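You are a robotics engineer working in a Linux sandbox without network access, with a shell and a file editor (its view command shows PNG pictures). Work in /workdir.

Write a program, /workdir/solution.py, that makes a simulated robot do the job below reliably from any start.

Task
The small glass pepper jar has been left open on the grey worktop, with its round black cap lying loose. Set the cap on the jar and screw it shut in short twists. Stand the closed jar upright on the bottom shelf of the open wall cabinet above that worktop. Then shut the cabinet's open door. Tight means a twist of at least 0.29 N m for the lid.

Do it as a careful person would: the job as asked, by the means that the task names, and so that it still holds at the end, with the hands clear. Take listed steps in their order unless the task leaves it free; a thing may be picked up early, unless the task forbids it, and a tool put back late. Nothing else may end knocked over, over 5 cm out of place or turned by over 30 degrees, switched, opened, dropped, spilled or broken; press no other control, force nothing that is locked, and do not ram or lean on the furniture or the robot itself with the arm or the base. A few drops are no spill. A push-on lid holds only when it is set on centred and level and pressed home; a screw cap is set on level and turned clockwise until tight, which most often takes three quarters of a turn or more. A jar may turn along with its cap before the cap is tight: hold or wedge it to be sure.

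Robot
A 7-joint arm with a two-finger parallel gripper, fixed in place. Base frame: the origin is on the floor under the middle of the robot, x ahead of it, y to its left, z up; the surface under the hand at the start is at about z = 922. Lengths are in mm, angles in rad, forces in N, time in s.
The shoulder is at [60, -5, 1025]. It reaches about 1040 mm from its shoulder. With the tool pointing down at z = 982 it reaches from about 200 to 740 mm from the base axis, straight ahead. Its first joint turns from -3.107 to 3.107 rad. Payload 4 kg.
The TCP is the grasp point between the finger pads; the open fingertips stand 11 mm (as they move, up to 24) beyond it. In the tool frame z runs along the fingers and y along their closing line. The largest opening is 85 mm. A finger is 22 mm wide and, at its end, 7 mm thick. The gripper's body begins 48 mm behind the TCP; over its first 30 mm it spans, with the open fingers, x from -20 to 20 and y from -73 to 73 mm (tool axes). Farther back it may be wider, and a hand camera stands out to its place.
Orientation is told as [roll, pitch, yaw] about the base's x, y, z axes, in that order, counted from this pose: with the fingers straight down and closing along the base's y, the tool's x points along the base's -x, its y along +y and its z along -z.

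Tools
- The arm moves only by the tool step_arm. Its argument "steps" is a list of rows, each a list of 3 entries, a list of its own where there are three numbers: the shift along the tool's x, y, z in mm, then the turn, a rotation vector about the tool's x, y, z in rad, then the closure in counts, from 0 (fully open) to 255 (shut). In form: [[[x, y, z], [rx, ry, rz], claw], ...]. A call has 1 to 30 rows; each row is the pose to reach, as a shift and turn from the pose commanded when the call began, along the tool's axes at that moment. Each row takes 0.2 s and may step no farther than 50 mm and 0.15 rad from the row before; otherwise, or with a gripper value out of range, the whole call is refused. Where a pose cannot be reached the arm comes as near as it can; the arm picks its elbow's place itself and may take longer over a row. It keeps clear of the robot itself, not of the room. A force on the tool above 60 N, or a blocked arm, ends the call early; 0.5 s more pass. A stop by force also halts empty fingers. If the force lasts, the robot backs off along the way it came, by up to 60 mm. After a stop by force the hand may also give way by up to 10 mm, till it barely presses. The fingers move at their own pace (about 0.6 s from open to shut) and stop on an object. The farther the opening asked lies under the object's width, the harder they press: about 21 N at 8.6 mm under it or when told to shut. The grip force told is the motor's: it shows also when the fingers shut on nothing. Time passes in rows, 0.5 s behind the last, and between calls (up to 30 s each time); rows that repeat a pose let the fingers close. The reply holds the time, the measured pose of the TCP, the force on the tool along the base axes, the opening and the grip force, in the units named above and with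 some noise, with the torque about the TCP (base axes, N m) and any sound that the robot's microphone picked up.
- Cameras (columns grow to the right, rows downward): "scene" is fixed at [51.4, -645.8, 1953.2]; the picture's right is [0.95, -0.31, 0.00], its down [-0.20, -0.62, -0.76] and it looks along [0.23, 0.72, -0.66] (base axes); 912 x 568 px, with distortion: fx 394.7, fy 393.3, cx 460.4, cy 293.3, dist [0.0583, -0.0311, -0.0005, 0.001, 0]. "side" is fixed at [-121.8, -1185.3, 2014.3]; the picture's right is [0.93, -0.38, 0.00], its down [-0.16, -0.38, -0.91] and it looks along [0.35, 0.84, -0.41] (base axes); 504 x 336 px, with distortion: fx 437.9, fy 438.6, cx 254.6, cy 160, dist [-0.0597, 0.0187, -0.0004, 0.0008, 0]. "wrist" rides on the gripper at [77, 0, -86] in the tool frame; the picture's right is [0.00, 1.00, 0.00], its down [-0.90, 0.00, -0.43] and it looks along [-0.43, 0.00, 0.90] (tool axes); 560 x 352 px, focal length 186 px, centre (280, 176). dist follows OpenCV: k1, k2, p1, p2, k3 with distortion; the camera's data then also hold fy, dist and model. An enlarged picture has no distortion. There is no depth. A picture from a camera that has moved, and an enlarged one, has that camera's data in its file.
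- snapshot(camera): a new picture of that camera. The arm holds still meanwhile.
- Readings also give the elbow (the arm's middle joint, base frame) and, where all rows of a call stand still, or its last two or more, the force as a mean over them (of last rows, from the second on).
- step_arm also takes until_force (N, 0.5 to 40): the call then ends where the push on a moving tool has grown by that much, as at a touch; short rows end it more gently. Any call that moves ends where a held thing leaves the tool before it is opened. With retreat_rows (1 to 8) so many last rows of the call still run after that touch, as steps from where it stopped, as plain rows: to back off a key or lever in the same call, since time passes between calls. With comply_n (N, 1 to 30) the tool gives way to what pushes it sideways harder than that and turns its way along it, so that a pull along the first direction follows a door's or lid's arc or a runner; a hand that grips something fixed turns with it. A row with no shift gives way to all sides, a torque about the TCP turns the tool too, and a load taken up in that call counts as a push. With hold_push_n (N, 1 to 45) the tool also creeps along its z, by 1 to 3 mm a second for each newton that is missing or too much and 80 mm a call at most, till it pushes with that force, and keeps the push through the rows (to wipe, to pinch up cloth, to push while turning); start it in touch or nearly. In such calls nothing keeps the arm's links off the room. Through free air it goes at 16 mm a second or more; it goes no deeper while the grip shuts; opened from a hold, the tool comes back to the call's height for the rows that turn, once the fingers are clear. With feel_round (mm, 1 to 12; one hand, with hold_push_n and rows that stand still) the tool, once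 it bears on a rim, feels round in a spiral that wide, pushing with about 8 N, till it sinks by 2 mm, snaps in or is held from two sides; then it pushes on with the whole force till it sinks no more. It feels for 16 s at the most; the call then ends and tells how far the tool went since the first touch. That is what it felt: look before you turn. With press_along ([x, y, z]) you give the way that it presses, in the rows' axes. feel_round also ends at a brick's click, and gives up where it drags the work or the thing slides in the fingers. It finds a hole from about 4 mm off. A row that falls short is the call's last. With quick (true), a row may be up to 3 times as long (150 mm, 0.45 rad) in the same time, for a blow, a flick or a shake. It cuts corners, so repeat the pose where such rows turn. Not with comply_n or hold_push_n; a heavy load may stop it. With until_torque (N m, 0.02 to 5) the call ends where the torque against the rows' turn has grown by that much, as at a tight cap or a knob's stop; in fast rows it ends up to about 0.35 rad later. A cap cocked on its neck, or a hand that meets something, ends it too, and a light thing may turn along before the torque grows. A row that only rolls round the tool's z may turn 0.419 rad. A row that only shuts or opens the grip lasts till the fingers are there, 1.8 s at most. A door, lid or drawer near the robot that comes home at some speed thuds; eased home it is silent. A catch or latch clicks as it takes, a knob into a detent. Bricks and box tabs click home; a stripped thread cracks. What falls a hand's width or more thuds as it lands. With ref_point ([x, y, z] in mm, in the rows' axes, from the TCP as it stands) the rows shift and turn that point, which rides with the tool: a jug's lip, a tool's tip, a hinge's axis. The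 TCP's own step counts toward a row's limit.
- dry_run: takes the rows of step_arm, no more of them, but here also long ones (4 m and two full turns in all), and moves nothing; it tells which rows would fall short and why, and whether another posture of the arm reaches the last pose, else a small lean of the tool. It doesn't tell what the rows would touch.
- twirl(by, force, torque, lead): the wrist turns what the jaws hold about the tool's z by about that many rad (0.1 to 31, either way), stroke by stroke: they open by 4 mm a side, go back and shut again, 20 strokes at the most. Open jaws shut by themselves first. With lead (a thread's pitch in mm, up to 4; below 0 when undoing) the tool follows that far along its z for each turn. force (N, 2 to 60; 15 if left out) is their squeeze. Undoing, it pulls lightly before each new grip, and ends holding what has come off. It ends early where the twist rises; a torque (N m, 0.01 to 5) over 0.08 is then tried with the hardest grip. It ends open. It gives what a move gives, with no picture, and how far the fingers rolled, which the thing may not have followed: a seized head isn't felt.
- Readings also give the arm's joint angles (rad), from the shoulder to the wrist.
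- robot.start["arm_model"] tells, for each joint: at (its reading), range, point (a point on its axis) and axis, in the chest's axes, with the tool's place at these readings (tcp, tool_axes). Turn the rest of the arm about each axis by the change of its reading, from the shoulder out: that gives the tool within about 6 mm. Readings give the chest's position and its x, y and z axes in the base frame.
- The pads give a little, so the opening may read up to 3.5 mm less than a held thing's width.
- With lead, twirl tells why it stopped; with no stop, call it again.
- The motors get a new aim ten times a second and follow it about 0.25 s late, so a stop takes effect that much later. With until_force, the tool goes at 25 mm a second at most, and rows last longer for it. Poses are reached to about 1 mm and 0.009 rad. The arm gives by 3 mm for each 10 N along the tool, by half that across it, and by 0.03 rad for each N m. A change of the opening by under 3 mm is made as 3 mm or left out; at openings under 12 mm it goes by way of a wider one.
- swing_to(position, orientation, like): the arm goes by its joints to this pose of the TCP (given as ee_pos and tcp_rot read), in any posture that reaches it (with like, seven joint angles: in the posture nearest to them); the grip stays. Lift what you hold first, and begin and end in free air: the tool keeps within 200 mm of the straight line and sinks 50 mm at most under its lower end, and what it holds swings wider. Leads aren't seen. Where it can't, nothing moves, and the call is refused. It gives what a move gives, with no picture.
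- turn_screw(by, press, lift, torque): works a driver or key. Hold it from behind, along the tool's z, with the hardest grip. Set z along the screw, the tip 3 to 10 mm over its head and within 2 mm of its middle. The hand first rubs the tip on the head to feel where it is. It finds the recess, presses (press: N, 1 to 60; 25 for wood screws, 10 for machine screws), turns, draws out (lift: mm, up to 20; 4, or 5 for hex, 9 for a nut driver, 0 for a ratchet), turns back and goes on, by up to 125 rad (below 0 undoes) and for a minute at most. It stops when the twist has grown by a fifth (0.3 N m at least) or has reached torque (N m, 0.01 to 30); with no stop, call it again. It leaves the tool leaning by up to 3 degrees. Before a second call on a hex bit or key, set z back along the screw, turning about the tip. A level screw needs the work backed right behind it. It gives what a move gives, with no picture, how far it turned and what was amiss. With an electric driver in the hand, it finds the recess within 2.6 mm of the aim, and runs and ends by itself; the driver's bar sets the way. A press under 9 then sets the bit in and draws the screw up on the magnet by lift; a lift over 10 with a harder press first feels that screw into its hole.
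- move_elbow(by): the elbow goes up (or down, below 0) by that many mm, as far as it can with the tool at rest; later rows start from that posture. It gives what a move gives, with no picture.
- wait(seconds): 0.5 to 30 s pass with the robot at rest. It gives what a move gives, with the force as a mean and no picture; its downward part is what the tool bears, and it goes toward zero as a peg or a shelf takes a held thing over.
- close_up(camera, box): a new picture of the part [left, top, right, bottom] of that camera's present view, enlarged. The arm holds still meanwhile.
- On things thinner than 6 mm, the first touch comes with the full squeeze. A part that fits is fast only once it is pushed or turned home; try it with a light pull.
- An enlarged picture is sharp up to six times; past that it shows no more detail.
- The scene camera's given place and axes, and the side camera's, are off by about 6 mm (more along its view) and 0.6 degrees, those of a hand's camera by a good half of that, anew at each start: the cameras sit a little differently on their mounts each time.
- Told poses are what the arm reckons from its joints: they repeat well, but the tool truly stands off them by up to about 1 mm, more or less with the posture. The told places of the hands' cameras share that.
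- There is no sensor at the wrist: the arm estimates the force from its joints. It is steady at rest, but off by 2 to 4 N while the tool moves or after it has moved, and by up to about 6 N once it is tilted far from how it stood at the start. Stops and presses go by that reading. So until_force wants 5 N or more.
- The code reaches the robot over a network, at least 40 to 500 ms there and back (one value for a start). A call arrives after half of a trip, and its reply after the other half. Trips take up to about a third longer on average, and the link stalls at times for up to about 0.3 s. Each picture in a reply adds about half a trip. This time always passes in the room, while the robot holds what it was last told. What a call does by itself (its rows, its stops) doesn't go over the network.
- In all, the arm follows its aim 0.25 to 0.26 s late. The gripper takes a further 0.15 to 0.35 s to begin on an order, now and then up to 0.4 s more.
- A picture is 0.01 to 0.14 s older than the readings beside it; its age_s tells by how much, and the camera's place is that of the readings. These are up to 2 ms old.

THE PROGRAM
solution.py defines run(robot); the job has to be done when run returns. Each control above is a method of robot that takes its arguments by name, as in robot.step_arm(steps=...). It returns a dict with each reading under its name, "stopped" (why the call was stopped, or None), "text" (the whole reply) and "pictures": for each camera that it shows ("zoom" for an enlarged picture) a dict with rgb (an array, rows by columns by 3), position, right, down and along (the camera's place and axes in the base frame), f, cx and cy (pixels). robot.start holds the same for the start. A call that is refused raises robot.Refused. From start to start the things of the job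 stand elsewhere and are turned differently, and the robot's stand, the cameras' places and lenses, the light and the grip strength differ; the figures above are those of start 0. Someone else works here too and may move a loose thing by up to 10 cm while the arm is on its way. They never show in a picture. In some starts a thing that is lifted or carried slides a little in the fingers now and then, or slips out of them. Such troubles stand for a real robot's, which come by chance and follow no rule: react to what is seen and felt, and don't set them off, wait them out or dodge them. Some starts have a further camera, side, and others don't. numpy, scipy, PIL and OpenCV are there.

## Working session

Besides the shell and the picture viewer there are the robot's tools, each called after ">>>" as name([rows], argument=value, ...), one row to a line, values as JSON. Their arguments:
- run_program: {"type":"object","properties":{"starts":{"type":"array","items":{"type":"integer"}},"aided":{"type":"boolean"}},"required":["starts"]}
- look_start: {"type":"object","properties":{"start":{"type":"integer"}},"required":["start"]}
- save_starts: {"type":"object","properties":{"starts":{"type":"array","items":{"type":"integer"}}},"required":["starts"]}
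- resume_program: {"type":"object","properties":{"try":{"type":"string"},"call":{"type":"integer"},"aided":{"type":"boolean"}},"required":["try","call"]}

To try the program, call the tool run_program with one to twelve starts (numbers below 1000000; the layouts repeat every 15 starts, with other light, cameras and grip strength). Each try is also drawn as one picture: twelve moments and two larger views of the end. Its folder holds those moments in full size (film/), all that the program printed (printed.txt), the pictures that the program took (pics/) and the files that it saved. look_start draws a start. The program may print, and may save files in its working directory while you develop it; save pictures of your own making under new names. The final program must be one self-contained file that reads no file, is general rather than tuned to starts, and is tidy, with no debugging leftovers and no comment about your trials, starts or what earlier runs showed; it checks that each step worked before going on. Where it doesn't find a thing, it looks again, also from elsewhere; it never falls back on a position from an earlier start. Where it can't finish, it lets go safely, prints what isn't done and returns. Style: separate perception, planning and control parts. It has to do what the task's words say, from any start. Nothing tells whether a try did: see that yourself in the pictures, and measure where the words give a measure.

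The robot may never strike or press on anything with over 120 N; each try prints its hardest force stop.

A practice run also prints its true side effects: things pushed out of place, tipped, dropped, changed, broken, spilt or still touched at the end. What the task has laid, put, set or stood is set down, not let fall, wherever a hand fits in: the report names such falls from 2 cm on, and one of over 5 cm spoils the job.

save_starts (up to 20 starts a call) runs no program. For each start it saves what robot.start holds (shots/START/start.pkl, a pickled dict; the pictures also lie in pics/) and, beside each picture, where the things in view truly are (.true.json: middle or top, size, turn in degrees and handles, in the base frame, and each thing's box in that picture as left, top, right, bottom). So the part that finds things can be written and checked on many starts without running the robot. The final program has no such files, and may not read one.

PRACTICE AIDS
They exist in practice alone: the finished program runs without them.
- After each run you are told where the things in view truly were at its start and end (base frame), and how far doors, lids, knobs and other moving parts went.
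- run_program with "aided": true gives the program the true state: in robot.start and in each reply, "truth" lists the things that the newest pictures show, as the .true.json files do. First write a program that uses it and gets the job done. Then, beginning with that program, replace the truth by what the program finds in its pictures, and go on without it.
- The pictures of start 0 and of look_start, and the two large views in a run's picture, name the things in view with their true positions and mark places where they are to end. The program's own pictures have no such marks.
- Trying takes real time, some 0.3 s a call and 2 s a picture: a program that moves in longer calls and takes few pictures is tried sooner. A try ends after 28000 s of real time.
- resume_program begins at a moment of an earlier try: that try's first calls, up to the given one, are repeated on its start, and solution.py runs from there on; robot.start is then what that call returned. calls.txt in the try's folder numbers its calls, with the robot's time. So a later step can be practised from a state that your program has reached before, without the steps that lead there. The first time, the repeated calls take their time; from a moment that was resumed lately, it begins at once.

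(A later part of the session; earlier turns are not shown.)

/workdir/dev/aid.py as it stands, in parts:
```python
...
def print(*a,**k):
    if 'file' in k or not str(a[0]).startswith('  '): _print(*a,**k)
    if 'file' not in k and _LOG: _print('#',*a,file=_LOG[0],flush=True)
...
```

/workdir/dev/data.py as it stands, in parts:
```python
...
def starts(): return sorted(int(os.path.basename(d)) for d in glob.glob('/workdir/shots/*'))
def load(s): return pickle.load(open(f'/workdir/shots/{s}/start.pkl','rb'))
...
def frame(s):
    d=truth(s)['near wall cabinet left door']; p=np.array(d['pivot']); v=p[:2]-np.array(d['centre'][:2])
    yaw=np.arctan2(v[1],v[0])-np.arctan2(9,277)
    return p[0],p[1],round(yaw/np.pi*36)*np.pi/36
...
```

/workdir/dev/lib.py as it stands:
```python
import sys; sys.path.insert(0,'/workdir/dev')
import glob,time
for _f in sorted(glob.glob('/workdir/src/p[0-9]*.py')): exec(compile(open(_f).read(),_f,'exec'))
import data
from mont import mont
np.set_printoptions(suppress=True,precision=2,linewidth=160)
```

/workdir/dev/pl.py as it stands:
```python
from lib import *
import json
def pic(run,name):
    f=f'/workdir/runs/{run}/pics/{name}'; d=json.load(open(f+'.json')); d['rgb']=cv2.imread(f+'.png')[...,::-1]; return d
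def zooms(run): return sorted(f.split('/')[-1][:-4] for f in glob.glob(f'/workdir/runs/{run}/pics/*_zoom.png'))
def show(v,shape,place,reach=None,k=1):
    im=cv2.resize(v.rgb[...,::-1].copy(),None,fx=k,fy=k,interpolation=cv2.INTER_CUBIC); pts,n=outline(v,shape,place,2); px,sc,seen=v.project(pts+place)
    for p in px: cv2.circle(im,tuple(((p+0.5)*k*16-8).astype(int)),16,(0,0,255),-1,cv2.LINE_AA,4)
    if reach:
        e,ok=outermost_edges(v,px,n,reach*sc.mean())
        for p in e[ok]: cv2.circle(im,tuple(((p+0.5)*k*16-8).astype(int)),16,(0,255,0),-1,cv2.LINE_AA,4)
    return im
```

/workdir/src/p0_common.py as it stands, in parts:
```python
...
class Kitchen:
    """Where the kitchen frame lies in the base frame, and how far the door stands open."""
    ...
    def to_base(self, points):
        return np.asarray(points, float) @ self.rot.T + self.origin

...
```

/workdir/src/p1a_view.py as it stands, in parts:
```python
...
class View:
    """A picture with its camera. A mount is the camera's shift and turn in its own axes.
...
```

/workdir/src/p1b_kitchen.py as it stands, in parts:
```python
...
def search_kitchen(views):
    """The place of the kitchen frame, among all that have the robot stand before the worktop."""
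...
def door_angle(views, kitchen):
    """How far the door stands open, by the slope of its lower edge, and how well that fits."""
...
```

```bash
cd /workdir && ls runs/030_start107 runs/030_start107/film; grep -n "shelve\|withdraw\|Trouble" runs/030_start107/log.txt | cut -c1-260 | head -40; echo; grep -n "shelve\|withdraw\|Trouble" runs/030_start109/log.txt | cut -c1-260 | head -30; echo;  grep -n "shelve\|withdraw\|Trouble" runs/030_start111/log.txt | cut -c1-260 | head -30
```

```text
runs/030_start107:
calls.txt
film
film.png
log.txt
pics
printed.txt
solution.py

runs/030_start107/film:
00_0s.png
01_29s.png
02_56s.png
03_84s.png
04_110s.png
05_136s.png
06_161s.png
07_200s.png
08_249s.png
09_310s.png
10_390s.png
11_478s.png
219:185 shelve_jar/take_jar/move t 283.3 p [454.4, -266.6, 1008.3] F [-0.3, 2.9, -0.2] M [0.16, -0.07, -0.32] w 85.1 0.0 q [-1.92  0.86 -0.95  2.29  1.43 -0.68 -0.12]  
224:188 shelve_jar/take_jar/move t 286.4 p [529.7, -262.8, 983.7] F [-0.6, 2.7, -1.3] M [-0.02, -0.37, -0.45] w 85.1 0.1 q [-1.66  0.93 -0.89  2.21  1.14 -0.68  0.1 ]  
225:189 shelve_jar/take_jar/grip t 288.7 p [529.1, -262.5, 983.9] F [-1.1, 3.0, -0.9] M [0.03, -0.31, -0.52] w 42.9 36.6 q [-1.66  0.93 -0.88  2.21  1.13 -0.68  0.1 ]  mean force: [-1.08, 2.86, -0.99]
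226:190 next_step/shelve_jar/move t 290.4 p [529.4, -261.0, 1044.6] F [-1.1, 3.9, -1.2] M [0.09, -0.21, -0.61] w 31.8 0.0 q [-1.74  0.79 -1.02  2.19  1.22 -0.59 -0.13]  stopped in row 4: the held thing left the tool; the commanded pose is now the measured one
227:# Trouble: stopped in row 4: the held thing left the tool; the commanded pose is now the measured one
228:191 withdraw/feel t 291.9 p [530.0, -260.7, 1042.1] F [0.0, 2.8, 1.3] M [-0.08, -0.29, -0.44] w 0.0 27.0 q [-1.73  0.79 -1.01  2.19  1.21 -0.6  -0.11]  stopped in row 4: the force on the tool changed by as much as was asked; the commanded pose now lies on 
229:192 withdraw/grip t 293.8 p [529.0, -260.4, 1042.4] F [0.0, 4.7, 2.6] M [0.25, -0.22, -0.71] w 85.1 0.6 q [-1.74  0.79 -1.01  2.19  1.21 -0.6  -0.11]  mean force: [-0.05, 3.61, 2.63]
230:193 withdraw/move t 295.6 p [455.4, -266.9, 1066.5] F [0.0, 2.6, -1.7] M [0.25, -0.37, -0.47] w 84.7 0.0 q [-2.03  0.72 -1.11  2.24  1.54 -0.64 -0.4 ]  
231:194 withdraw/move t 296.8 p [455.1, -266.8, 1106.4] F [-2.2, 3.4, -1.9] M [0.14, -0.47, -0.52] w 84.7 0.0 q [-2.1   0.61 -1.18  2.19  1.65 -0.68 -0.62]  
244:203 shelve_jar/take_jar/move t 324.5 p [394.6, -204.0, 1008.6] F [-0.5, 3.6, -1.2] M [0.23, -0.13, -0.35] w 84.7 0.0 q [-2.15  1.02 -1.17  2.24  2.26 -0.62 -0.73]  
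248:# Trouble: the jar is not in sight
249:205 withdraw/grip t 328.4 p [394.6, -204.1, 1009.1] F [-0.4, 3.6, -1.2] M [0.22, -0.13, -0.36] w 84.7 0.1 q [-2.15  1.02 -1.17  2.24  2.26 -0.62 -0.73]  mean force: [-0.45, 3.59, -1.21]
250:206 withdraw/move t 330.2 p [326.2, -231.8, 1034.2] F [-0.4, 4.1, -0.8] M [0.09, -0.21, -0.59] w 84.7 0.1 q [-2.34  0.9  -1.12  2.15  2.41 -0.92 -0.87]  
251:207 withdraw/move t 331.6 p [327.2, -232.1, 1107.1] F [-0.5, 3.0, -0.9] M [0.05, 0.11, -0.43] w 84.7 0.0 q [-2.42  0.74 -1.23  2.08  2.35 -1.07 -1.01]  
265:217 shelve_jar/take_jar/move t 361.4 p [396.4, -203.0, 1008.5] F [-0.9, 3.5, 0.1] M [0.06, -0.02, -0.44] w 84.7 0.0 q [-2.15  1.02 -1.17  2.24  2.25 -0.62 -0.73]  
269:# Trouble: the jar is not in sight
270:219 withdraw/grip t 365.2 p [396.1, -202.9, 1009.3] F [-0.7, 3.3, -0.2] M [0.07, 0.0, -0.4] w 84.7 0.0 q [-2.15  1.02 -1.17  2.24  2.25 -0.62 -0.73]  mean force: [-0.69, 3.28, -0.21]
271:220 withdraw/move t 367.0 p [327.5, -231.3, 1034.1] F [-0.9, 4.4, -2.7] M [0.16, -0.16, -0.69] w 84.7 0.0 q [-2.33  0.91 -1.11  2.15  2.41 -0.92 -0.86]  
272:221 withdraw/move t 368.4 p [328.2, -231.2, 1106.9] F [-0.4, 4.1, -1.4] M [0.05, -0.16, -0.57] w 84.7 0.1 q [-2.42  0.74 -1.23  2.08  2.35 -1.07 -1.01]  
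286:231 shelve_jar/take_jar/move t 398.1 p [397.3, -202.7, 1008.7] F [-0.6, 2.7, -0.8] M [0.16, -0.13, -0.25] w 84.7 0.1 q [-2.14  1.02 -1.17  2.24  2.25 -0.62 -0.73]  
290:# Trouble: the jar is not in sight
291:233 withdraw/grip t 401.8 p [397.4, -203.0, 1008.9] F [-0.9, 3.0, -1.0] M [0.16, -0.16, -0.34] w 84.7 0.0 q [-2.14  1.02 -1.17  2.24  2.25 -0.62 -0.73]  mean force: [-0.87, 3.0, -1.03]
292:234 withdraw/move t 403.6 p [329.5, -231.7, 1033.8] F [-0.4, 3.3, -1.9] M [0.17, -0.32, -0.47] w 84.7 0.1 q [-2.33  0.9  -1.11  2.15  2.41 -0.92 -0.86]  
293:235 withdraw/move t 405.0 p [329.3, -231.5, 1107.4] F [-0.9, 2.6, -2.0] M [0.29, -0.25, -0.43] w 84.7 0.2 q [-2.41  0.73 -1.23  2.08  2.35 -1.07 -1.01]  
307:245 shelve_jar/take_jar/move t 434.3 p [395.1, -202.5, 1009.1] F [-1.2, 2.8, 0.1] M [0.1, -0.12, -0.53] w 84.7 0.0 q [-2.17  1.07 -1.23  2.23  2.35 -0.57 -0.83]  
311:# Trouble: the jar is not in sight
312:247 withdraw/grip t 437.7 p [395.2, -202.6, 1008.9] F [-1.5, 2.9, 0.2] M [0.09, -0.13, -0.48] w 84.7 0.0 q [-2.17  1.07 -1.23  2.23  2.35 -0.57 -0.83]  mean force: [-1.45, 2.85, 0.17]
313:248 withdraw/move t 439.5 p [327.0, -231.0, 1034.0] F [-0.6, 3.5, -1.8] M [0.24, -0.13, -0.83] w 84.7 0.1 q [-2.35  0.95 -1.18  2.14  2.48 -0.88 -0.94]  
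314:249 withdraw/move t 440.9 p [328.1, -231.4, 1107.3] F [-0.7, 4.4, -2.8] M [0.18, -0.45, -0.55] w 84.7 0.0 q [-2.44  0.8  -1.31  2.07  2.42 -1.02 -1.09]  
328:259 shelve_jar/take_jar/move t 470.6 p [395.1, -201.8, 1008.2] F [-1.1, 4.0, -0.8] M [0.09, 0.07, -0.75] w 84.7 0.1 q [-2.15  1.02 -1.17  2.24  2.25 -0.62 -0.73]  
332:# Trouble: the jar is not in sight
333:261 withdraw/grip t 474.5 p [395.1, -202.0, 1008.7] F [-1.1, 3.8, -1.1] M [0.1, 0.03, -0.72] w 84.7 0.1 q [-2.15  1.02 -1.17  2.24  2.25 -0.62 -0.73]  mean force: [-1.1, 3.82, -1.11]
334:262 withdraw/move t 476.2 p [327.3, -230.8, 1033.5] F [-0.4, 4.5, -1.8] M [0.04, -0.1, -0.8] w 84.7 0.1 q [-2.33  0.9  -1.11  2.15  2.41 -0.92 -0.86]  
335:263 withdraw/move t 477.6 p [327.3, -230.2, 1107.4] F [-0.6, 2.7, -2.5] M [0.2, -0.19, -0.62] w 84.7 0.0 q [-2.42  0.73 -1.23  2.08  2.35 -1.07 -1.01]  

221:187 shelve_jar/take_jar/move t 268.8 p [468.8, -298.0, 1009.1] F [0.7, -0.2, 2.1] M [-0.29, 0.38, 0.13] w 84.7 0.0 q [-1.9   0.88 -0.96  2.21  1.41 -0.63 -0.14]  
226:190 shelve_jar/take_jar/move t 271.4 p [540.8, -296.5, 983.3] F [0.8, 0.2, 2.9] M [-0.38, 0.54, 0.15] w 84.7 0.0 q [-1.66  0.95 -0.9   2.13  1.15 -0.63  0.06]  
227:191 shelve_jar/take_jar/grip t 274.0 p [540.5, -296.5, 983.5] F [0.8, 0.3, 2.9] M [-0.39, 0.54, 0.18] w 42.3 44.0 q [-1.66  0.95 -0.9   2.13  1.15 -0.63  0.06]  mean force: [0.81, 0.26, 2.92]
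228:192 next_step/shelve_jar/move t 275.5 p [543.7, -294.8, 1045.0] F [1.6, 0.3, 2.0] M [-0.3, 0.36, -0.13] w 39.7 2.0 q [-1.72  0.83 -1.03  2.1   1.22 -0.55 -0.15]  
229:193 shelve_jar/look/look snapshot wrist ('spice jar', [546.0, -296.0, 972.0], -143.0, 1) ('lid', [545.0, -297.0, 1017.0], -96.0, 1) 90.0
230:194 shelve_jar/held/look_closer close_up wrist ('spice jar', [548.0, -296.0, 972.0], -143.0, 1) ('lid', [549.0, -296.0, 1017.0], -96.0, 1) 90.0
232:195 next_step/shelve_jar/move t 276.7 p [543.7, -294.8, 1044.7] F [0.9, 0.0, 1.4] M [-0.26, 0.27, -0.14] w 0.0 35.4 q [-1.72  0.83 -1.03  2.1   1.22 -0.55 -0.15]  stopped in row 1: the held thing left the tool; the commanded pose is now the measured one
233:# Trouble: stopped in row 1: the held thing left the tool; the commanded pose is now the measured one
234:196 withdraw/grip t 278.4 p [543.7, -294.9, 1044.8] F [0.8, -0.1, 1.4] M [-0.26, 0.28, -0.14] w 84.7 0.1 q [-1.72  0.83 -1.03  2.1   1.22 -0.55 -0.15]  mean force: [0.91, -0.1, 1.36]
235:197 withdraw/move t 280.1 p [470.2, -298.4, 1069.7] F [0.6, -0.1, 1.3] M [-0.15, 0.34, -0.03] w 84.7 0.1 q [-2.    0.76 -1.12  2.17  1.54 -0.58 -0.43]  
236:198 withdraw/move t 281.2 p [470.2, -298.3, 1106.8] F [1.2, 1.0, 2.5] M [-0.3, 0.36, -0.25] w 84.7 0.0 q [-2.05  0.66 -1.17  2.13  1.63 -0.61 -0.63]  
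248:208 shelve_jar/take_jar/move t 311.1 p [467.7, -298.5, 1008.6] F [1.3, 0.0, 2.8] M [-0.15, 0.36, 0.14] w 84.7 0.0 q [-1.83  0.81 -0.83  2.22  1.42 -0.76 -0.18]  
253:211 shelve_jar/take_jar/move t 313.9 p [541.6, -296.5, 984.3] F [0.2, 0.5, 3.0] M [-0.43, 0.53, -0.07] w 84.7 0.0 q [-1.6   0.89 -0.8   2.13  1.17 -0.72 -0.01]  
254:212 shelve_jar/take_jar/grip t 316.3 p [541.7, -296.3, 984.2] F [0.3, 0.5, 3.2] M [-0.48, 0.59, 0.0] w 42.3 43.7 q [-1.6   0.89 -0.8   2.13  1.17 -0.72 -0.  ]  mean force: [0.19, 0.4, 3.09]
255:213 next_step/shelve_jar/move t 317.6 p [542.1, -295.1, 1044.8] F [1.4, 0.9, 2.1] M [-0.26, 0.53, -0.1] w 42.3 43.5 q [-1.67  0.75 -0.9   2.11  1.25 -0.65 -0.23]  
256:214 shelve_jar/look/look snapshot wrist ('spice jar', [547.0, -294.0, 1032.0], -143.0, 0) ('lid', [547.0, -295.0, 1077.0], -96.0, 0) 90.0
257:215 shelve_jar/held/look_closer close_up wrist ('spice jar', [547.0, -294.0, 1032.0], -143.0, 0) ('lid', [547.0, -294.0, 1077.0], -96.0, 0) 90.0
259:216 next_step/shelve_jar/move t 323.5 p [534.2, -388.9, 1469.2] F [2.2, -1.4, -1.4] M [-0.01, 0.27, -0.2] w 42.3 43.2 q [-1.74  0.27 -1.57  1.25  1.12  0.73 -0.8 ]  
260:217 shelve_jar/look/look snapshot wrist ('spice jar', [538.0, -392.0, 1456.0], 169.0, 0) ('lid', [538.0, -392.0, 1501.0], -144.0, 0) 90.0
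261:218 shelve_jar/held/look_closer close_up wrist ('spice jar', [538.0, -392.0, 1456.0], 169.0, 0) ('lid', [538.0, -392.0, 1501.0], -144.0, 0) 90.0
263:219 next_step/shelve_jar/move t 327.3 p [653.4, -510.1, 1469.4] F [0.6, -0.6, -0.8] M [0.06, 0.18, 0.07] w 42.3 43.7 q [-1.01  0.65 -1.21  0.62  1.34  0.87 -0.53]  
264:220 shelve_jar/look/look snapshot wrist ('spice jar', [657.0, -513.0, 1457.0], 169.0, 0) ('lid', [657.0, -513.0, 1501.0], -144.0, 0) 90.0
265:221 shelve_jar/held/look_closer close_up wrist ('spice jar', [657.0, -513.0, 1457.0], 169.0, 0) ('lid', [657.0, -513.0, 1501.0], -144.0, 0) 90.0
267:222 next_step/shelve_jar/feel t 332.0 p [652.8, -509.1, 1444.4] F [0.9, -0.1, 0.6] M [-0.06, 0.15, -0.03] w 42.3 43.6 q [-1.09  0.64 -1.21  0.77  1.39  0.81 -0.65]  stopped in row 17: the force on the tool changed by as much as was asked; the commanded pos
268:223 next_step/shelve_jar/grip t 334.5 p [653.8, -510.6, 1443.3] F [0.9, 0.1, 0.7] M [-0.14, 0.27, -0.09] w 85.3 0.0 q [-1.08  0.64 -1.21  0.77  1.39  0.81 -0.65]  mean force: [0.72, 0.08, 1.13]
269:224 next_step/shelve_jar/move t 336.4 p [590.8, -447.6, 1442.5] F [1.5, -1.2, 1.5] M [0.19, 0.26, -0.25] w 85.3 0.0 q [-1.37  0.43 -1.3   1.13  1.31  0.74 -0.85]  
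270:225 shelve_jar/look/look snapshot wrist ('spice jar', [657.0, -513.0, 1432.0], 169.0, 0) ('lid', [657.0, -513.0, 1477.0], -144.0, 0) 90.0
272:226 next_step/shelve_jar/move t 338.2 p [521.2, -374.6, 1469.1] F [0.8, -0.5, 0.9] M [0.23, 0.26, -0.14] w 85.3 0.1 q [-1.91  0.23 -1.7   1.29  1.07  0.7  -0.8 ]  

161:135 shelve_jar/take_jar/move t 222.4 p [466.3, -283.8, 1008.9] F [0.1, -0.9, -0.8] M [0.28, -0.21, 0.14] w 85.2 0.1 q [-0.91  0.68  0.47  2.28  1.34 -1.66 -0.29]  
166:138 shelve_jar/take_jar/move t 225.1 p [538.2, -279.3, 983.8] F [-0.3, -0.9, -1.0] M [0.16, -0.21, 0.07] w 85.2 0.1 q [-0.77  0.76  0.39  2.2   1.14 -1.58 -0.31]  
167:139 shelve_jar/take_jar/grip t 227.5 p [538.3, -279.7, 984.0] F [-0.7, -1.0, -0.4] M [0.14, -0.12, 0.09] w 42.0 32.4 q [-0.77  0.76  0.39  2.2   1.14 -1.57 -0.31]  mean force: [-0.54, -1.28, -0.59]
168:140 next_step/shelve_jar/move t 229.7 p [541.0, -278.5, 1043.1] F [-0.1, -0.7, -0.4] M [0.25, -0.07, 0.09] w 14.5 2.7 q [-0.73  0.59  0.43  2.19  1.18 -1.48 -0.46]  stopped in row 4: the held thing left the tool; the commanded pose is now the measured one
169:# Trouble: stopped in row 4: the held thing left the tool; the commanded pose is now the measured one
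170:141 withdraw/grip t 232.4 p [540.7, -278.7, 1044.3] F [-0.5, -0.1, -0.5] M [0.24, -0.11, 0.0] w 85.2 0.1 q [-0.73  0.59  0.43  2.19  1.18 -1.48 -0.47]  mean force: [0.03, -0.58, -0.49]
171:142 withdraw/move t 234.1 p [466.2, -284.0, 1066.8] F [1.1, 0.0, -1.2] M [0.25, -0.34, -0.08] w 85.2 0.1 q [-0.88  0.51  0.5   2.25  1.38 -1.57 -0.47]  
172:143 withdraw/move t 235.2 p [466.7, -283.9, 1107.8] F [0.7, -1.2, -1.5] M [0.24, -0.23, 0.14] w 85.2 0.0 q [-0.86  0.39  0.51  2.21  1.42 -1.51 -0.61]  
182:151 shelve_jar/take_jar/move t 261.1 p [471.4, -282.5, 1008.5] F [0.9, 0.9, -0.5] M [0.08, -0.17, -0.12] w 85.2 0.1 q [-2.05  1.4  -1.49  2.24  0.13 -0.1   1.34]  
187:154 shelve_jar/take_jar/move t 263.8 p [540.6, -275.5, 983.5] F [-0.2, -2.0, -0.6] M [0.21, -0.24, 0.3] w 85.2 0.1 q [-1.83  1.44 -1.42  2.17  0.16 -0.25  1.34]  
188:155 shelve_jar/take_jar/grip t 265.9 p [540.7, -275.7, 984.0] F [-0.6, -0.7, -0.5] M [0.21, -0.28, 0.08] w 41.1 33.1 q [-1.83  1.44 -1.42  2.17  0.16 -0.25  1.34]  mean force: [-0.54, -1.07, -0.55]
189:156 next_step/shelve_jar/move t 267.4 p [545.6, -276.6, 1044.4] F [-0.2, -0.7, -3.6] M [0.25, -0.53, 0.06] w 41.1 32.5 q [-1.84  1.28 -1.5   2.14  0.08 -0.2   1.25]  
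190:157 shelve_jar/look/look snapshot wrist ('spice jar', [551.0, -276.0, 1032.0], 139.0, 0) ('lid', [551.0, -276.0, 1077.0], 23.0, 0) 90.0
191:158 shelve_jar/held/look_closer close_up wrist ('spice jar', [551.0, -276.0, 1032.0], 139.0, 0) ('lid', [551.0, -276.0, 1077.0], 23.0, 0) 90.0
193:159 next_step/shelve_jar/move t 273.9 p [702.4, -93.7, 1469.0] F [-1.4, -1.4, -2.6] M [0.3, -0.25, 0.2] w 41.1 32.6 q [-0.95  0.17 -0.86  1.22 -0.19  0.41  0.32]  
194:160 shelve_jar/look/look snapshot wrist ('spice jar', [707.0, -93.0, 1457.0], 134.0, 0) ('lid', [707.0, -93.0, 1502.0], 18.0, 0) 90.0
195:161 shelve_jar/held/look_closer close_up wrist ('spice jar', [707.0, -93.0, 1457.0], 134.0, 0) ('lid', [707.0, -93.0, 1502.0], 18.0, 0) 90.0
197:162 next_step/shelve_jar/move t 277.3 p [872.2, -93.9, 1469.4] F [-0.6, -1.1, -2.5] M [0.24, -0.26, 0.23] w 41.1 33.2 q [-0.32  0.62 -0.49  0.5   0.21  0.64  0.09]  
198:163 shelve_jar/look/look snapshot wrist ('spice jar', [877.0, -93.0, 1455.0], 134.0, 2) ('lid', [875.0, -93.0, 1500.0], 19.0, 2) 90.0
199:164 shelve_jar/held/look_closer close_up wrist ('spice jar', [877.0, -93.0, 1455.0], 134.0, 2) ('lid', [875.0, -93.0, 1500.0], 19.0, 2) 90.0
201:165 next_step/shelve_jar/feel t 282.2 p [871.7, -94.1, 1446.7] F [-1.3, -0.1, -0.8] M [0.32, -0.21, 0.16] w 41.1 32.6 q [-0.36  0.58 -0.49  0.66  0.2   0.52  0.08]  stopped in row 17: the force on the tool changed by as much as was asked; the commanded pos
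202:166 next_step/shelve_jar/grip t 283.9 p [872.7, -93.5, 1446.3] F [-0.6, -0.1, -0.2] M [0.23, -0.17, 0.02] w 85.2 0.2 q [-0.36  0.59 -0.49  0.65  0.2   0.52  0.08]  mean force: [-0.65, -0.07, -0.37]
203:167 next_step/shelve_jar/move t 285.8 p [783.0, -92.7, 1446.5] F [0.3, 0.0, -1.3] M [0.28, -0.31, -0.01] w 85.2 0.0 q [-0.6   0.34 -0.62  1.06  0.07  0.37  0.13]  
204:168 shelve_jar/look/look snapshot wrist ('spice jar', [879.0, -93.0, 1432.0], 134.0, 0) ('lid', [879.0, -93.0, 1477.0], 19.0, 0) 90.0
206:169 next_step/shelve_jar/move t 287.7 p [683.6, -93.1, 1468.3] F [-0.6, 0.0, -2.5] M [0.09, -0.43, 0.01] w 85.2 0.0 q [-1.09  0.13 -0.94  1.27 -0.33  0.41  0.42]  
```

View /workdir/start0/pics/000_scene.png

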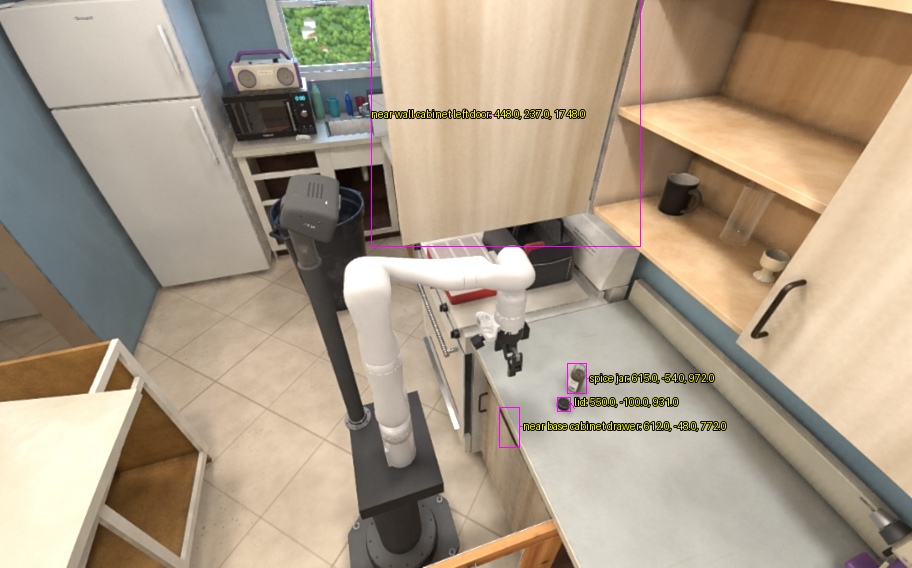

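```bash
cd /workdir && ls runs/030_start111/pics | head -8; cat dev/v9.py | head -40; cat dev/mont.py; head -5 runs/030_start111/log.txt | cut -c1-200
```

```text
000_scene.json
000_scene.png
000_side.json
000_side.png
000_wrist.json
000_wrist.png
006_wrist.json
006_wrist.png
from pl import *
A=np.radians(np.arange(60,106.))
def door(views,K):
    tot=0
    for v in views:
        inner=K.from_base(v.position)[1]<0
        edge=np.linspace((15,-18*inner,CABINET_Z),(DOOR_WIDTH,-18*inner,CABINET_Z),60)
        E=K.to_base([door_points(a,edge) for a in A])[:,None]+np.arange(-30,31,1.5)[:,None,None]*UP
        m,seen=v.edge_match(E,2.5); tot=tot+((m-0.15)*seen).sum(-1).max(1)
    return tot
for s in data.starts():
    P=data.load(s)['pictures']; V={n:View(P[n],85 if n=='wrist' else None) for n in P}; fr=np.array(data.frame(s)); out=[]
    for cams in (('scene',),('side',),('scene','side')):
        d=door([V[n] for n in cams],Kitchen(*fr)); b=d.argmax()
        out.append('door %3d sc %3d other %3d'%(60+b,d.max(),d[np.abs(np.arange(len(d))-b)>6].max()))
    print('%5d'%s,' | '.join(out),flush=True)
import sys,cv2,numpy as np
def mont(files,out,cols=3,size=(560,352)):
    ims=[]
    for f in files:
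        im=cv2.imread(f) if isinstance(f,str) else f
        h,w=im.shape[:2]; s=min(size[0]/w,size[1]/h)
        im=cv2.resize(im,(int(w*s),int(h*s)),interpolation=cv2.INTER_AREA)
        c=np.zeros((size[1],size[0],3),np.uint8); c[:im.shape[0],:im.shape[1]]=im
        if isinstance(f,str): cv2.putText(c,f.split('/')[-1][:-4],(4,16),0,0.55,(0,0,255),1)
        ims.append(c)
    while len(ims)%cols: ims.append(np.zeros_like(ims[0]))
    cv2.imwrite(out,np.vstack([np.hstack(ims[i:i+cols]) for i in range(0,len(ims),cols)]))
if __name__=='__main__':
    mont(sys.argv[2:],'/workdir/work/m.png',int(sys.argv[1]))
1 swing/swing_part/swing t 9.7 p [477.6, -143.2, 1099.6] F [-0.4, 0.2, -0.5] M [0.1, 0.08, 0.0] w 85.2 0.0 q [-0.7   0.38 -0.52  1.27  0.13  1.56 -1.74] want [-0.74  0.38 -0.59  1.27  0.16  1.56 -1.76
2 swing/swing_part/swing t 13.8 p [455.6, -192.6, 1165.0] F [-0.2, 1.4, -1.0] M [-0.17, 0.05, -0.04] w 85.2 0.0 q [-1.44  0.43 -1.4   1.31  0.35  1.5  -0.64] want [-1.45  0.47 -1.46  1.31  0.4   1.51 
3 swing/swing_part/swing t 16.6 p [439.1, -242.5, 1200.1] F [-0.5, 0.6, -1.3] M [0.1, -0.25, 0.06] w 85.2 0.0 q [-1.91  0.68 -2.    1.53  0.62  1.25  0.03] want [-1.9   0.69 -2.01  1.53  0.65  1.26  0
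4 survey/look/look snapshot wrist ('spice jar', [800.0, -206.0, 972.0], -114.0, 0) ('lid', [600.0, -150.0, 931.0], 0.0, 0) 90.0
#     spot 2 0.86
```

>>> save_starts(starts=[111,200,201,202,203,204,205,206,207,208,209,210,211,212,213,214,215,216,217,218])

```text
shots/111: start.pkl, pics/000_scene.true.json, pics/000_wrist.true.json, pics/000_side.true.json
shots/200: start.pkl, pics/000_scene.true.json, pics/000_wrist.true.json, pics/000_side.true.json
shots/201: start.pkl, pics/000_scene.true.json, pics/000_wrist.true.json, pics/000_side.true.json
shots/202: start.pkl, pics/000_scene.true.json, pics/000_wrist.true.json, pics/000_side.true.json
shots/203: start.pkl, pics/000_scene.true.json, pics/000_wrist.true.json, pics/000_side.true.json
shots/204: start.pkl, pics/000_scene.true.json, pics/000_wrist.true.json, pics/000_side.true.json
shots/205: start.pkl, pics/000_scene.true.json, pics/000_wrist.true.json, pics/000_side.true.json
shots/206: start.pkl, pics/000_scene.true.json, pics/000_wrist.true.json, pics/000_side.true.json
shots/207: start.pkl, pics/000_scene.true.json, pics/000_wrist.true.json, pics/000_side.true.json
shots/208: start.pkl, pics/000_scene.true.json, pics/000_wrist.true.json, pics/000_side.true.json
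shots/209: start.pkl, pics/000_scene.true.json, pics/000_wrist.true.json, pics/000_side.true.json
shots/210: start.pkl, pics/000_scene.true.json, pics/000_wrist.true.json, pics/000_side.true.json
shots/211: start.pkl, pics/000_scene.true.json, pics/000_wrist.true.json, pics/000_side.true.json
shots/212: start.pkl, pics/000_scene.true.json, pics/000_wrist.true.json, pics/000_side.true.json
shots/213: start.pkl, pics/000_scene.true.json, pics/000_wrist.true.json, pics/000_side.true.json
shots/214: start.pkl, pics/000_scene.true.json, pics/000_wrist.true.json, pics/000_side.true.json
shots/215: start.pkl, pics/000_scene.true.json, pics/000_wrist.true.json, pics/000_side.true.json
shots/216: start.pkl, pics/000_scene.true.json, pics/000_wrist.true.json, pics/000_side.true.json
shots/217: start.pkl, pics/000_scene.true.json, pics/000_wrist.true.json, pics/000_side.true.json
shots/218: start.pkl, pics/000_scene.true.json, pics/000_wrist.true.json, pics/000_side.true.json
```

```bash
cd /workdir && cat > dev/w1.py <<'E'
from pl import *
import pickle
out={}
for s in data.starts():
    P=data.load(s)['pictures']; V={n:View(P[n],85 if n=='wrist' else None) for n in P}; fr=np.array(data.frame(s))
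    row=[]
    for cams in (('scene',),('scene','side')):
        if not all(c in V for c in cams): continue
        fixed=[V[n] for n in cams]
        place,score=search_kitchen(fixed+[V['wrist']]); K=Kitchen(*place)
        a,ds=door_angle(fixed,K); out[s,cams]=place
        mid=np.array([-200,-300,0.]); e=K.to_base(mid)-Kitchen(*fr).to_base(mid)
        row.append('err %4.0f %4.0f %5.1f sc %3d door %3d sc %3d'%(e[0],e[1],np.degrees(place[2]-fr[2]),score,round(np.degrees(a)),ds))
    print('%5d'%s,' | '.join(row),flush=True)
pickle.dump(out,open('/workdir/work/kplaces.pkl','wb'))
E
time python3 dev/w1.py
```

```text
    0 err   -2  -10   0.2 sc  96 door  90 sc  37 | err   -2  -10   0.2 sc 144 door  90 sc  54
    1 err    3   -2  -0.2 sc 102 door  89 sc  23 | err    3   -3   0.0 sc 154 door  90 sc  37
    2 err    7    0   0.0 sc  93 door  89 sc  38 | err    7    0   0.0 sc 150 door  89 sc  43
    3 err  -12   13  -0.0 sc  66 door  90 sc  33 | err   -1    0  -0.3 sc 113 door  90 sc  60
    4 err   -2    2   0.6 sc  86 door  90 sc  25 | err   -3    3  -0.2 sc 130 door  90 sc  54
    5 err    2   -4   0.6 sc  77 door  91 sc  46 | err    1   -4   0.4 sc 122 door  91 sc  79
    6 err    4   -5   0.6 sc  80 door  90 sc  36 | err    2   -5   0.0 sc 120 door  89 sc  70
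    7 err    0   -1  -0.1 sc  96 door  90 sc  44 | err    0   -1  -0.1 sc 136 door  90 sc  67
    8 err    6   -7  -0.1 sc  99 door  91 sc  28 | err    6   -7  -0.1 sc 120 door  90 sc  67
    9 err   -9    7  -0.1 sc  83 door  89 sc  34 | err   -8    7  -0.1 sc 135 door  89 sc  49
   10 err   -1  -14   0.2 sc  83 door  91 sc  35 | err   -1    5   0.2 sc 116 door  91 sc  69
   11 err   -4    0   0.2 sc  88 door  91 sc  34 | err    1    1   0.4 sc 132 door  91 sc  62
   12 err    2   -0   0.3 sc  91 door  90 sc  29 | err   -0    1  -0.3 sc 111 door  90 sc  53
   13 err    1    8  -0.2 sc  94 door  90 sc  35 | err    0    8  -0.5 sc 137 door  90 sc  52
   14 err   -2   -1   0.2 sc  97 door  88 sc  40 | err   -3   -1   0.0 sc 139 door  88 sc  62
   15 err    9   20   0.3 sc  85 door  90 sc  41 | err    4   19   0.2 sc  92 door  90 sc  76
   16 err    0   10  -0.2 sc  89 door  90 sc  22 | err    0    2   0.3 sc 146 door  90 sc  42
   17 err   -3   -4  -0.6 sc  71 door  90 sc  41 | err   -2   -4   0.3 sc 113 door  91 sc  67
   18 err    7    1   2.5 sc  63 door  91 sc  37 | err    9   14  -0.9 sc  99 door  88 sc  84
   19 err   -9   -0  -0.3 sc  97 door  89 sc  21 | err   -9   -0  -0.3 sc 149 door  88 sc  42
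   20 err    1   -1  -0.2 sc  83 door  90 sc  37 | err   -2   -2   0.3 sc 112 door  91 sc  71
   21 err    3    2  -0.2 sc  82 door  90 sc  27 | err   -1    2  -0.2 sc 135 door  90 sc  41
   22 err    4  -54  -0.0 sc  79 door  90 sc  34 | err    4  -11   0.0 sc 116 door  91 sc  50
   23 err   -2  -10   0.3 sc  66 door  90 sc  28 | err   -4  -10   0.6 sc 105 door  91 sc  61
   24 err   -1    1   0.7 sc  64 door  90 sc  36 | err   -1    1   0.7 sc 118 door  90 sc  61
   25 err   13   -1   0.1 sc  88 door  91 sc  36 | err    9    0   0.0 sc 121 door  91 sc  63
   26 err   -7  -10   0.2 sc  87 door  90 sc  41 | err   -2   -9   0.2 sc  91 door  90 sc  67
   27 err    0    3   0.3 sc  93 door  90 sc  17 | err    1    3   0.6 sc 146 door  90 sc  46
   28 err   -1  -12   0.0 sc  93 door  90 sc  39 | err    0  -11   0.4 sc 135 door  91 sc  63
   29 err   -1   -3  -0.1 sc 105 door  91 sc  40 | err   -1   -3   0.0 sc 145 door  91 sc  78
  111 err   -1   21   0.1 sc  82 door 101 sc  19 | err   -1   -9   0.1 sc 123 door 102 sc  32
  200 err    2   -2   0.2 sc  90 door  92 sc  25 | err    2   -2   0.2 sc 150 door  91 sc  44
  201 err    0   -4  -0.2 sc  78 door  90 sc  37 | err    0   -4  -0.2 sc 119 door  90 sc  46
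  202 err   -3   -1   0.1 sc  93 door  90 sc  41 | err   -3   -1   0.2 sc 126 door  90 sc  75
  203 err   -1    3  -0.2 sc  97 door  90 sc  29 | err    0    4  -0.1 sc 118 door  90 sc  69
  204 err   -3    1  -0.0 sc  94 door  90 sc  44 | err   -4    2  -0.0 sc  98 door  90 sc  73
  205 err    3   -7  -0.0 sc  76 door  91 sc  38 | err    3   -7  -0.0 sc 119 door  91 sc  66
  206 err   -9    1   1.1 sc  91 door  92 sc  37 | err   -3   -1  -0.0 sc 115 door  90 sc  67
  207 err    3   -1   0.7 sc  80 door  91 sc  18 | err   -2    5   0.1 sc 118 door  89 sc  33
  208 err    5    2  -0.4 sc  86 door  90 sc  37 | err    3    1   0.2 sc 144 door  91 sc  47
  209 err    0  -13   0.3 sc  87 door  88 sc  38 | err    0    2   0.4 sc 125 door  91 sc  69
  210 err    3   -1   0.3 sc  91 door  89 sc  37 | err    2   -2   0.3 sc  97 door  89 sc  61
  211 err   -2   -1   0.4 sc 100 door  90 sc  25 | err   -2   -1   0.4 sc 143 door  90 sc  43
  212 err    4   36   0.3 sc  77 door  90 sc  37 | err    4   16   0.2 sc 121 door  90 sc  38
  213 err   -7    3  -0.3 sc  79 door  90 sc  40 | err    1   11   0.1 sc 120 door  90 sc  83
  214 err   -7    1   0.3 sc  85 door  90 sc  30 | err   -8    1   0.1 sc 133 door  90 sc  48
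  215 err    3    1   0.1 sc  73 door  89 sc  44 | err   -1    1   0.2 sc 111 door  89 sc  73
  216 err    1    5   0.0 sc  93 door  90 sc  34 | err    1   -1   0.1 sc 136 door  91 sc  44
  217 err   -5   -5  -0.2 sc  98 door  89 sc  41 | err   -5   -5  -0.0 sc 128 door  90 sc  72
  218 err   -1   -4  -0.2 sc  51 door  90 sc  30 | err    0   -4   0.2 sc 105 door  90 sc  63
 1000 err    0   25  -0.1 sc  92 door  88 sc  28 | err    0   24  -0.1 sc 134 door  90 sc  59
 2001 err    3   -5  -0.0 sc  89 door  89 sc  38 | err   -1   -4   0.7 sc 130 door  90 sc  73
 3002 err    4   23   0.3 sc  85 door  89 sc  38 | err    4   23   0.3 sc 137 door  89 sc  56
 4003 err    1   27  -0.2 sc  97 door  90 sc  40 | err    1   26  -0.2 sc 147 door  90 sc  65
 5004 err   -9    4  -0.1 sc  84 door  90 sc  37 | err   -1    3  -0.0 sc 132 door  90 sc  71
real	5m19.790s
user	5m17.237s
sys	0m1.826s
```

```bash
cd /workdir && python3 - <<'E'
import cv2,numpy as np
a=cv2.imread('shots/111/pics/000_scene.png'); b=cv2.imread('shots/111/pics/000_side.png')
b=cv2.resize(b,(int(b.shape[1]*a.shape[0]/b.shape[0]),a.shape[0]))
cv2.imwrite('work/m.png',np.hstack([a,b]))
E
```

```text
(no output)
```

View /workdir/work/m.png

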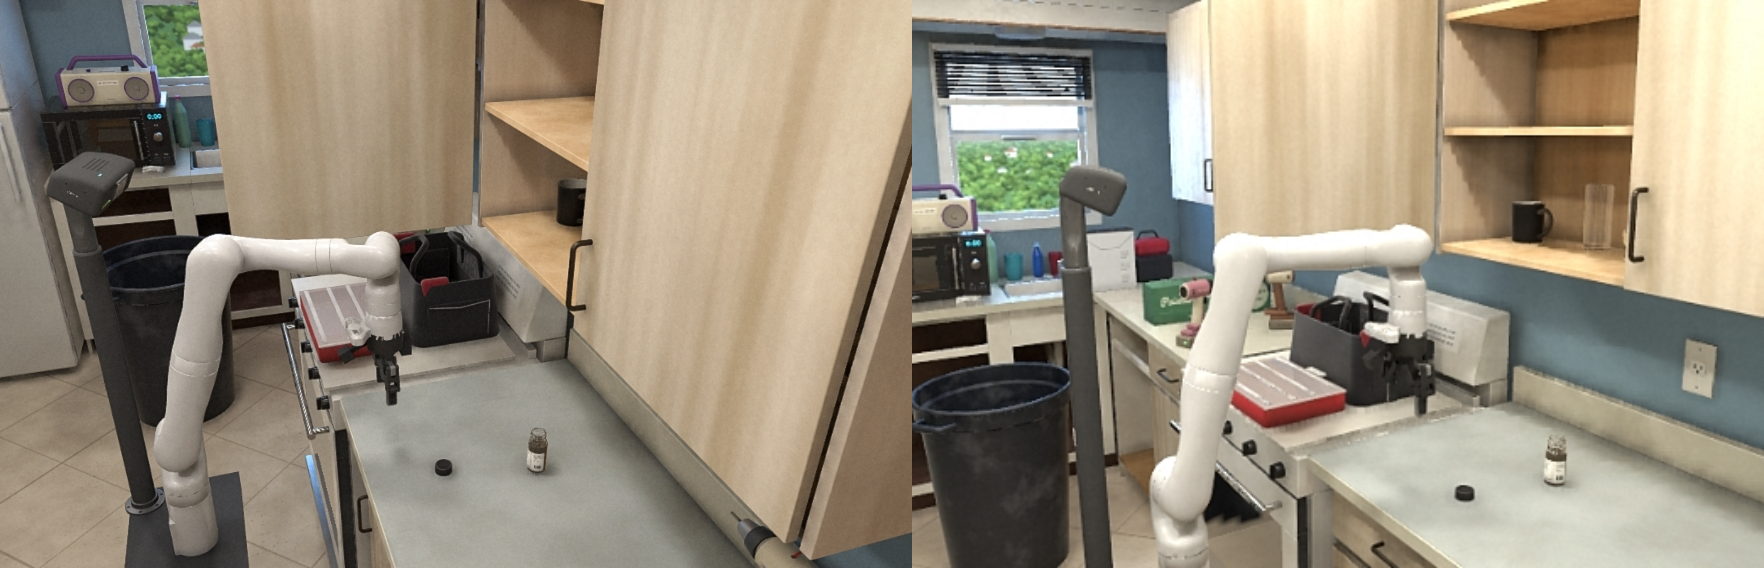

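```bash
cd /workdir && cat dev/rel.py; for r in runs/030_*; do echo $r; python3 dev/rel.py $r 2>&1 | tail -12 | cut -c1-150; grep "twists\|palm at" $r/log.txt | cut -c1-170; done
```

```text
import sys,re
for run in sys.argv[1:]:
    out=[];last=None
    for l in open(run+'/log.txt'):
        m=re.search(r"^(\d+) (\S+) snapshot.*'spice jar', \[(.*?)\], (\S+), (\d+)\) \('lid', \[(.*?)\], (\S+), (\d+)\)",l)
        if m:
            j=eval(m[3]);c=eval(m[6])
            if abs(j[0]-c[0])+abs(j[1]-c[1])<25 and c[2]-j[2]<135:
                x=(round((float(m[7])-float(m[4])+180)%360-180),round(c[2]-j[2]))
                if x!=last or 'follow' in m[2]: out.append('%s:%s/%s'%(m[1],*x))
                last=x
    print(run,*out)
runs/030_start106
runs/030_start106 38:145/119 75:-98/45 102:-110/45 129:-111/45 156:-111/45 187:-111/45 195:-110/45 198:-111/45
#   palm at 977.7 [-1.7 -1.1  0.6]
#   twists [0.09 0.16 0.19 0.25 0.21 0.27 0.23 0.24 0.21 0.31 0.29] 0.25375000000000003 -0.0325 [ 2.2 -1.2 55.1]
#   palm at 977.6 [ 0.1 -1.3 -1.5]
#   twists [0.14 0.15 0.27 0.26 0.26 0.22 0.15 0.36 0.28 0.29 0.31] 0.26875 -0.0325 [ 1.3 -4.  56. ]
#   palm at 977.5 [ 1.2 -1.4  0.4]
#   twists [0.09 0.27 0.19 0.23 0.24 0.17 0.2  0.19 0.19 0.26 0.32] 0.22749999999999998 -0.0325 [ 3.  -1.8 54.5]
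#   palm at 977.3 [ 0.5 -0.2  0.1]
#   twists [0.08 0.11 0.24 0.28 0.23 0.33 0.24 0.31 0.26 0.28 0.3 ] 0.28125 -0.0325 [ 1.6 -1.2 55.8]
runs/030_start107
runs/030_start107 38:39/126 75:156/45 102:144/45 129:142/45 156:143/45 186:142/45
#   palm at 979.2 [ 0.3 -0.6  0.4]
#   twists [-0.04  0.22  0.17  0.21  0.3   0.3   0.15  0.31  0.41  0.25  0.17] 0.26125 0.06125000000000001 [-2.3  0.5 55.2]
#   palm at 978.9 [ 0.4  0.9 -1. ]
#   twists [0.01 0.14 0.34 0.23 0.36 0.24 0.27 0.14 0.31 0.14 0.19] 0.23374999999999996 0.06125000000000001 [ 0.3 -1.6 55.4]
#   palm at 979.1 [-1.   0.2 -0.1]
#   twists [0.14 0.24 0.16 0.1  0.19 0.08 0.08 0.16 0.31 0.3  0.34] 0.19374999999999998 0.06125000000000001 [-0.4  2.7 55.6]
#   palm at 979.0 [-0.8  0.9  0.5]
#   twists [0.04 0.14 0.19 0.41 0.21 0.09 0.15 0.16 0.12 0.11 0.04] 0.15999999999999998 0.06125000000000001 [ 1.2 -1.1 55.9]
runs/030_start109
runs/030_start109 39:-57/120 76:91/45 103:48/45 130:48/45 157:48/45 188:48/45 193:47/45 209:47/45 220:47/44 225:47/45
#   palm at 977.9 [0.4 0.8 2. ]
#   twists [-0.04  0.1   0.   -0.05  0.02  0.12  0.2   0.2   0.06  0.33  0.22] 0.14 0.007499999999999997 [-2.6  0.  54.6]
#   palm at 977.5 [-1.3  1.1  3.2]
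#   twists [0.22 0.34 0.26 0.29 0.39 0.26 0.15 0.26 0.36 0.24 0.33] 0.2875 0.007499999999999997 [-1.2  0.1 54.6]
#   palm at 977.5 [-0.5  0.   0.8]
#   twists [0.15 0.21 0.36 0.33 0.31 0.24 0.16 0.33 0.27 0.31 0.32] 0.28625 0.007499999999999997 [-1.8  1.2 56.9]
#   palm at 977.6 [-1.1  1.1  1.6]
#   twists [0.06 0.2  0.54 0.44 0.26 0.2  0.47 0.15 0.17 0.4  0.4 ] 0.31375 0.007499999999999997 [ 0.5 -0.8 54. ]
runs/030_start110
runs/030_start110 41:-98/120 78:27/45 105:6/45 135:6/45
#   palm at 977.6 [-0.5  1.4  2.2]
#   twists [0.01 0.09 0.25 0.34 0.15 0.25 0.22 0.21 0.34 0.37 0.27] 0.2675 -0.048749999999999995 [-1.2 -1.4 54.7]
#   palm at 977.4 [0.5 1.  3.3]
#   twists [0.23 0.11 0.24 0.27 0.38 0.42 0.37 0.27 0.43 0.37 0.24] 0.3425 -0.048749999999999995 [-2.3 -1.2 54.5]
runs/030_start111
runs/030_start111 41:140/120 78:-103/45 105:-116/45 136:-116/45 152:-116/45 163:-115/45
#   palm at 977.3 [0.1 0.  0.9]
#   twists [0.16 0.19 0.13 0.25 0.36 0.17 0.34 0.21 0.35 0.25 0.22] 0.26875 0.03 [-1.6 -0.4 53.9]
#   palm at 977.4 [0.5 0.4 1.1]
#   twists [0.23 0.22 0.27 0.39 0.38 0.41 0.29 0.34 0.41 0.34 0.3 ] 0.35750000000000004 0.03 [-0.6  0.7 55. ]
runs/030_start112
runs/030_start112 39:-124/120 76:-9/45 103:-23/45 130:-23/45 157:-23/45 188:-23/45 193:-23/44 196:-23/45
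#   palm at 978.4 [ 1.1 -0.8  1.9]
#   twists [0.01 0.23 0.24 0.29 0.14 0.3  0.27 0.2  0.21 0.33 0.27] 0.24875000000000003 -0.035 [-0.4 -0.6 58.1]
#   palm at 978.2 [ 1.4 -0.2  0.1]
#   twists [0.08 0.4  0.23 0.15 0.38 0.31 0.17 0.31 0.35 0.4  0.27] 0.28875 -0.035 [-1.8 -1.2 55.8]
#   palm at 978.2 [ 0.2 -0.8  0.2]
#   twists [0.03 0.27 0.07 0.24 0.15 0.18 0.28 0.24 0.3  0.32 0.29] 0.25 -0.035 [ 0.8  2.5 54.5]
#   palm at 978.1 [-2.2  0.9  0.8]
#   twists [0.04 0.07 0.21 0.27 0.12 0.23 0.15 0.32 0.32 0.18 0.23] 0.22499999999999998 -0.035 [ 1.4 -0.6 56.2]
runs/030_start113
runs/030_start113 39:116/119 76:-122/45 103:-140/45 134:-140/45 139:-140/44 145:-141/45
#   palm at 977.6 [0.6 0.2 0. ]
#   twists [0.2  0.29 0.29 0.18 0.36 0.31 0.37 0.3  0.42 0.33 0.38] 0.3275 -0.10625 [-1.9  0.3 56.1]
#   palm at 977.5 [-1.6  0.7  2.3]
#   twists [0.18 0.19 0.25 0.31 0.42 0.37 0.36 0.37 0.37 0.36 0.41] 0.36750000000000005 -0.10625 [ 0.6 -1.2 55.3]
runs/030_start114
runs/030_start114 37:148/120 74:-84/45 101:-108/45 132:-108/45 137:-108/44 143:-108/45
#   palm at 977.3 [1.9 1.3 2.4]
#   twists [0.19 0.07 0.29 0.23 0.3  0.34 0.32 0.38 0.32 0.29 0.21] 0.29874999999999996 -0.1 [ 0.1  1.6 54.6]
#   palm at 976.9 [ 0.3 -0.6  2.9]
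#   twists [0.15 0.28 0.29 0.37 0.2  0.43 0.35 0.31 0.4  0.25 0.27] 0.3225 -0.1 [ 0.4  1.8 52.8]
```

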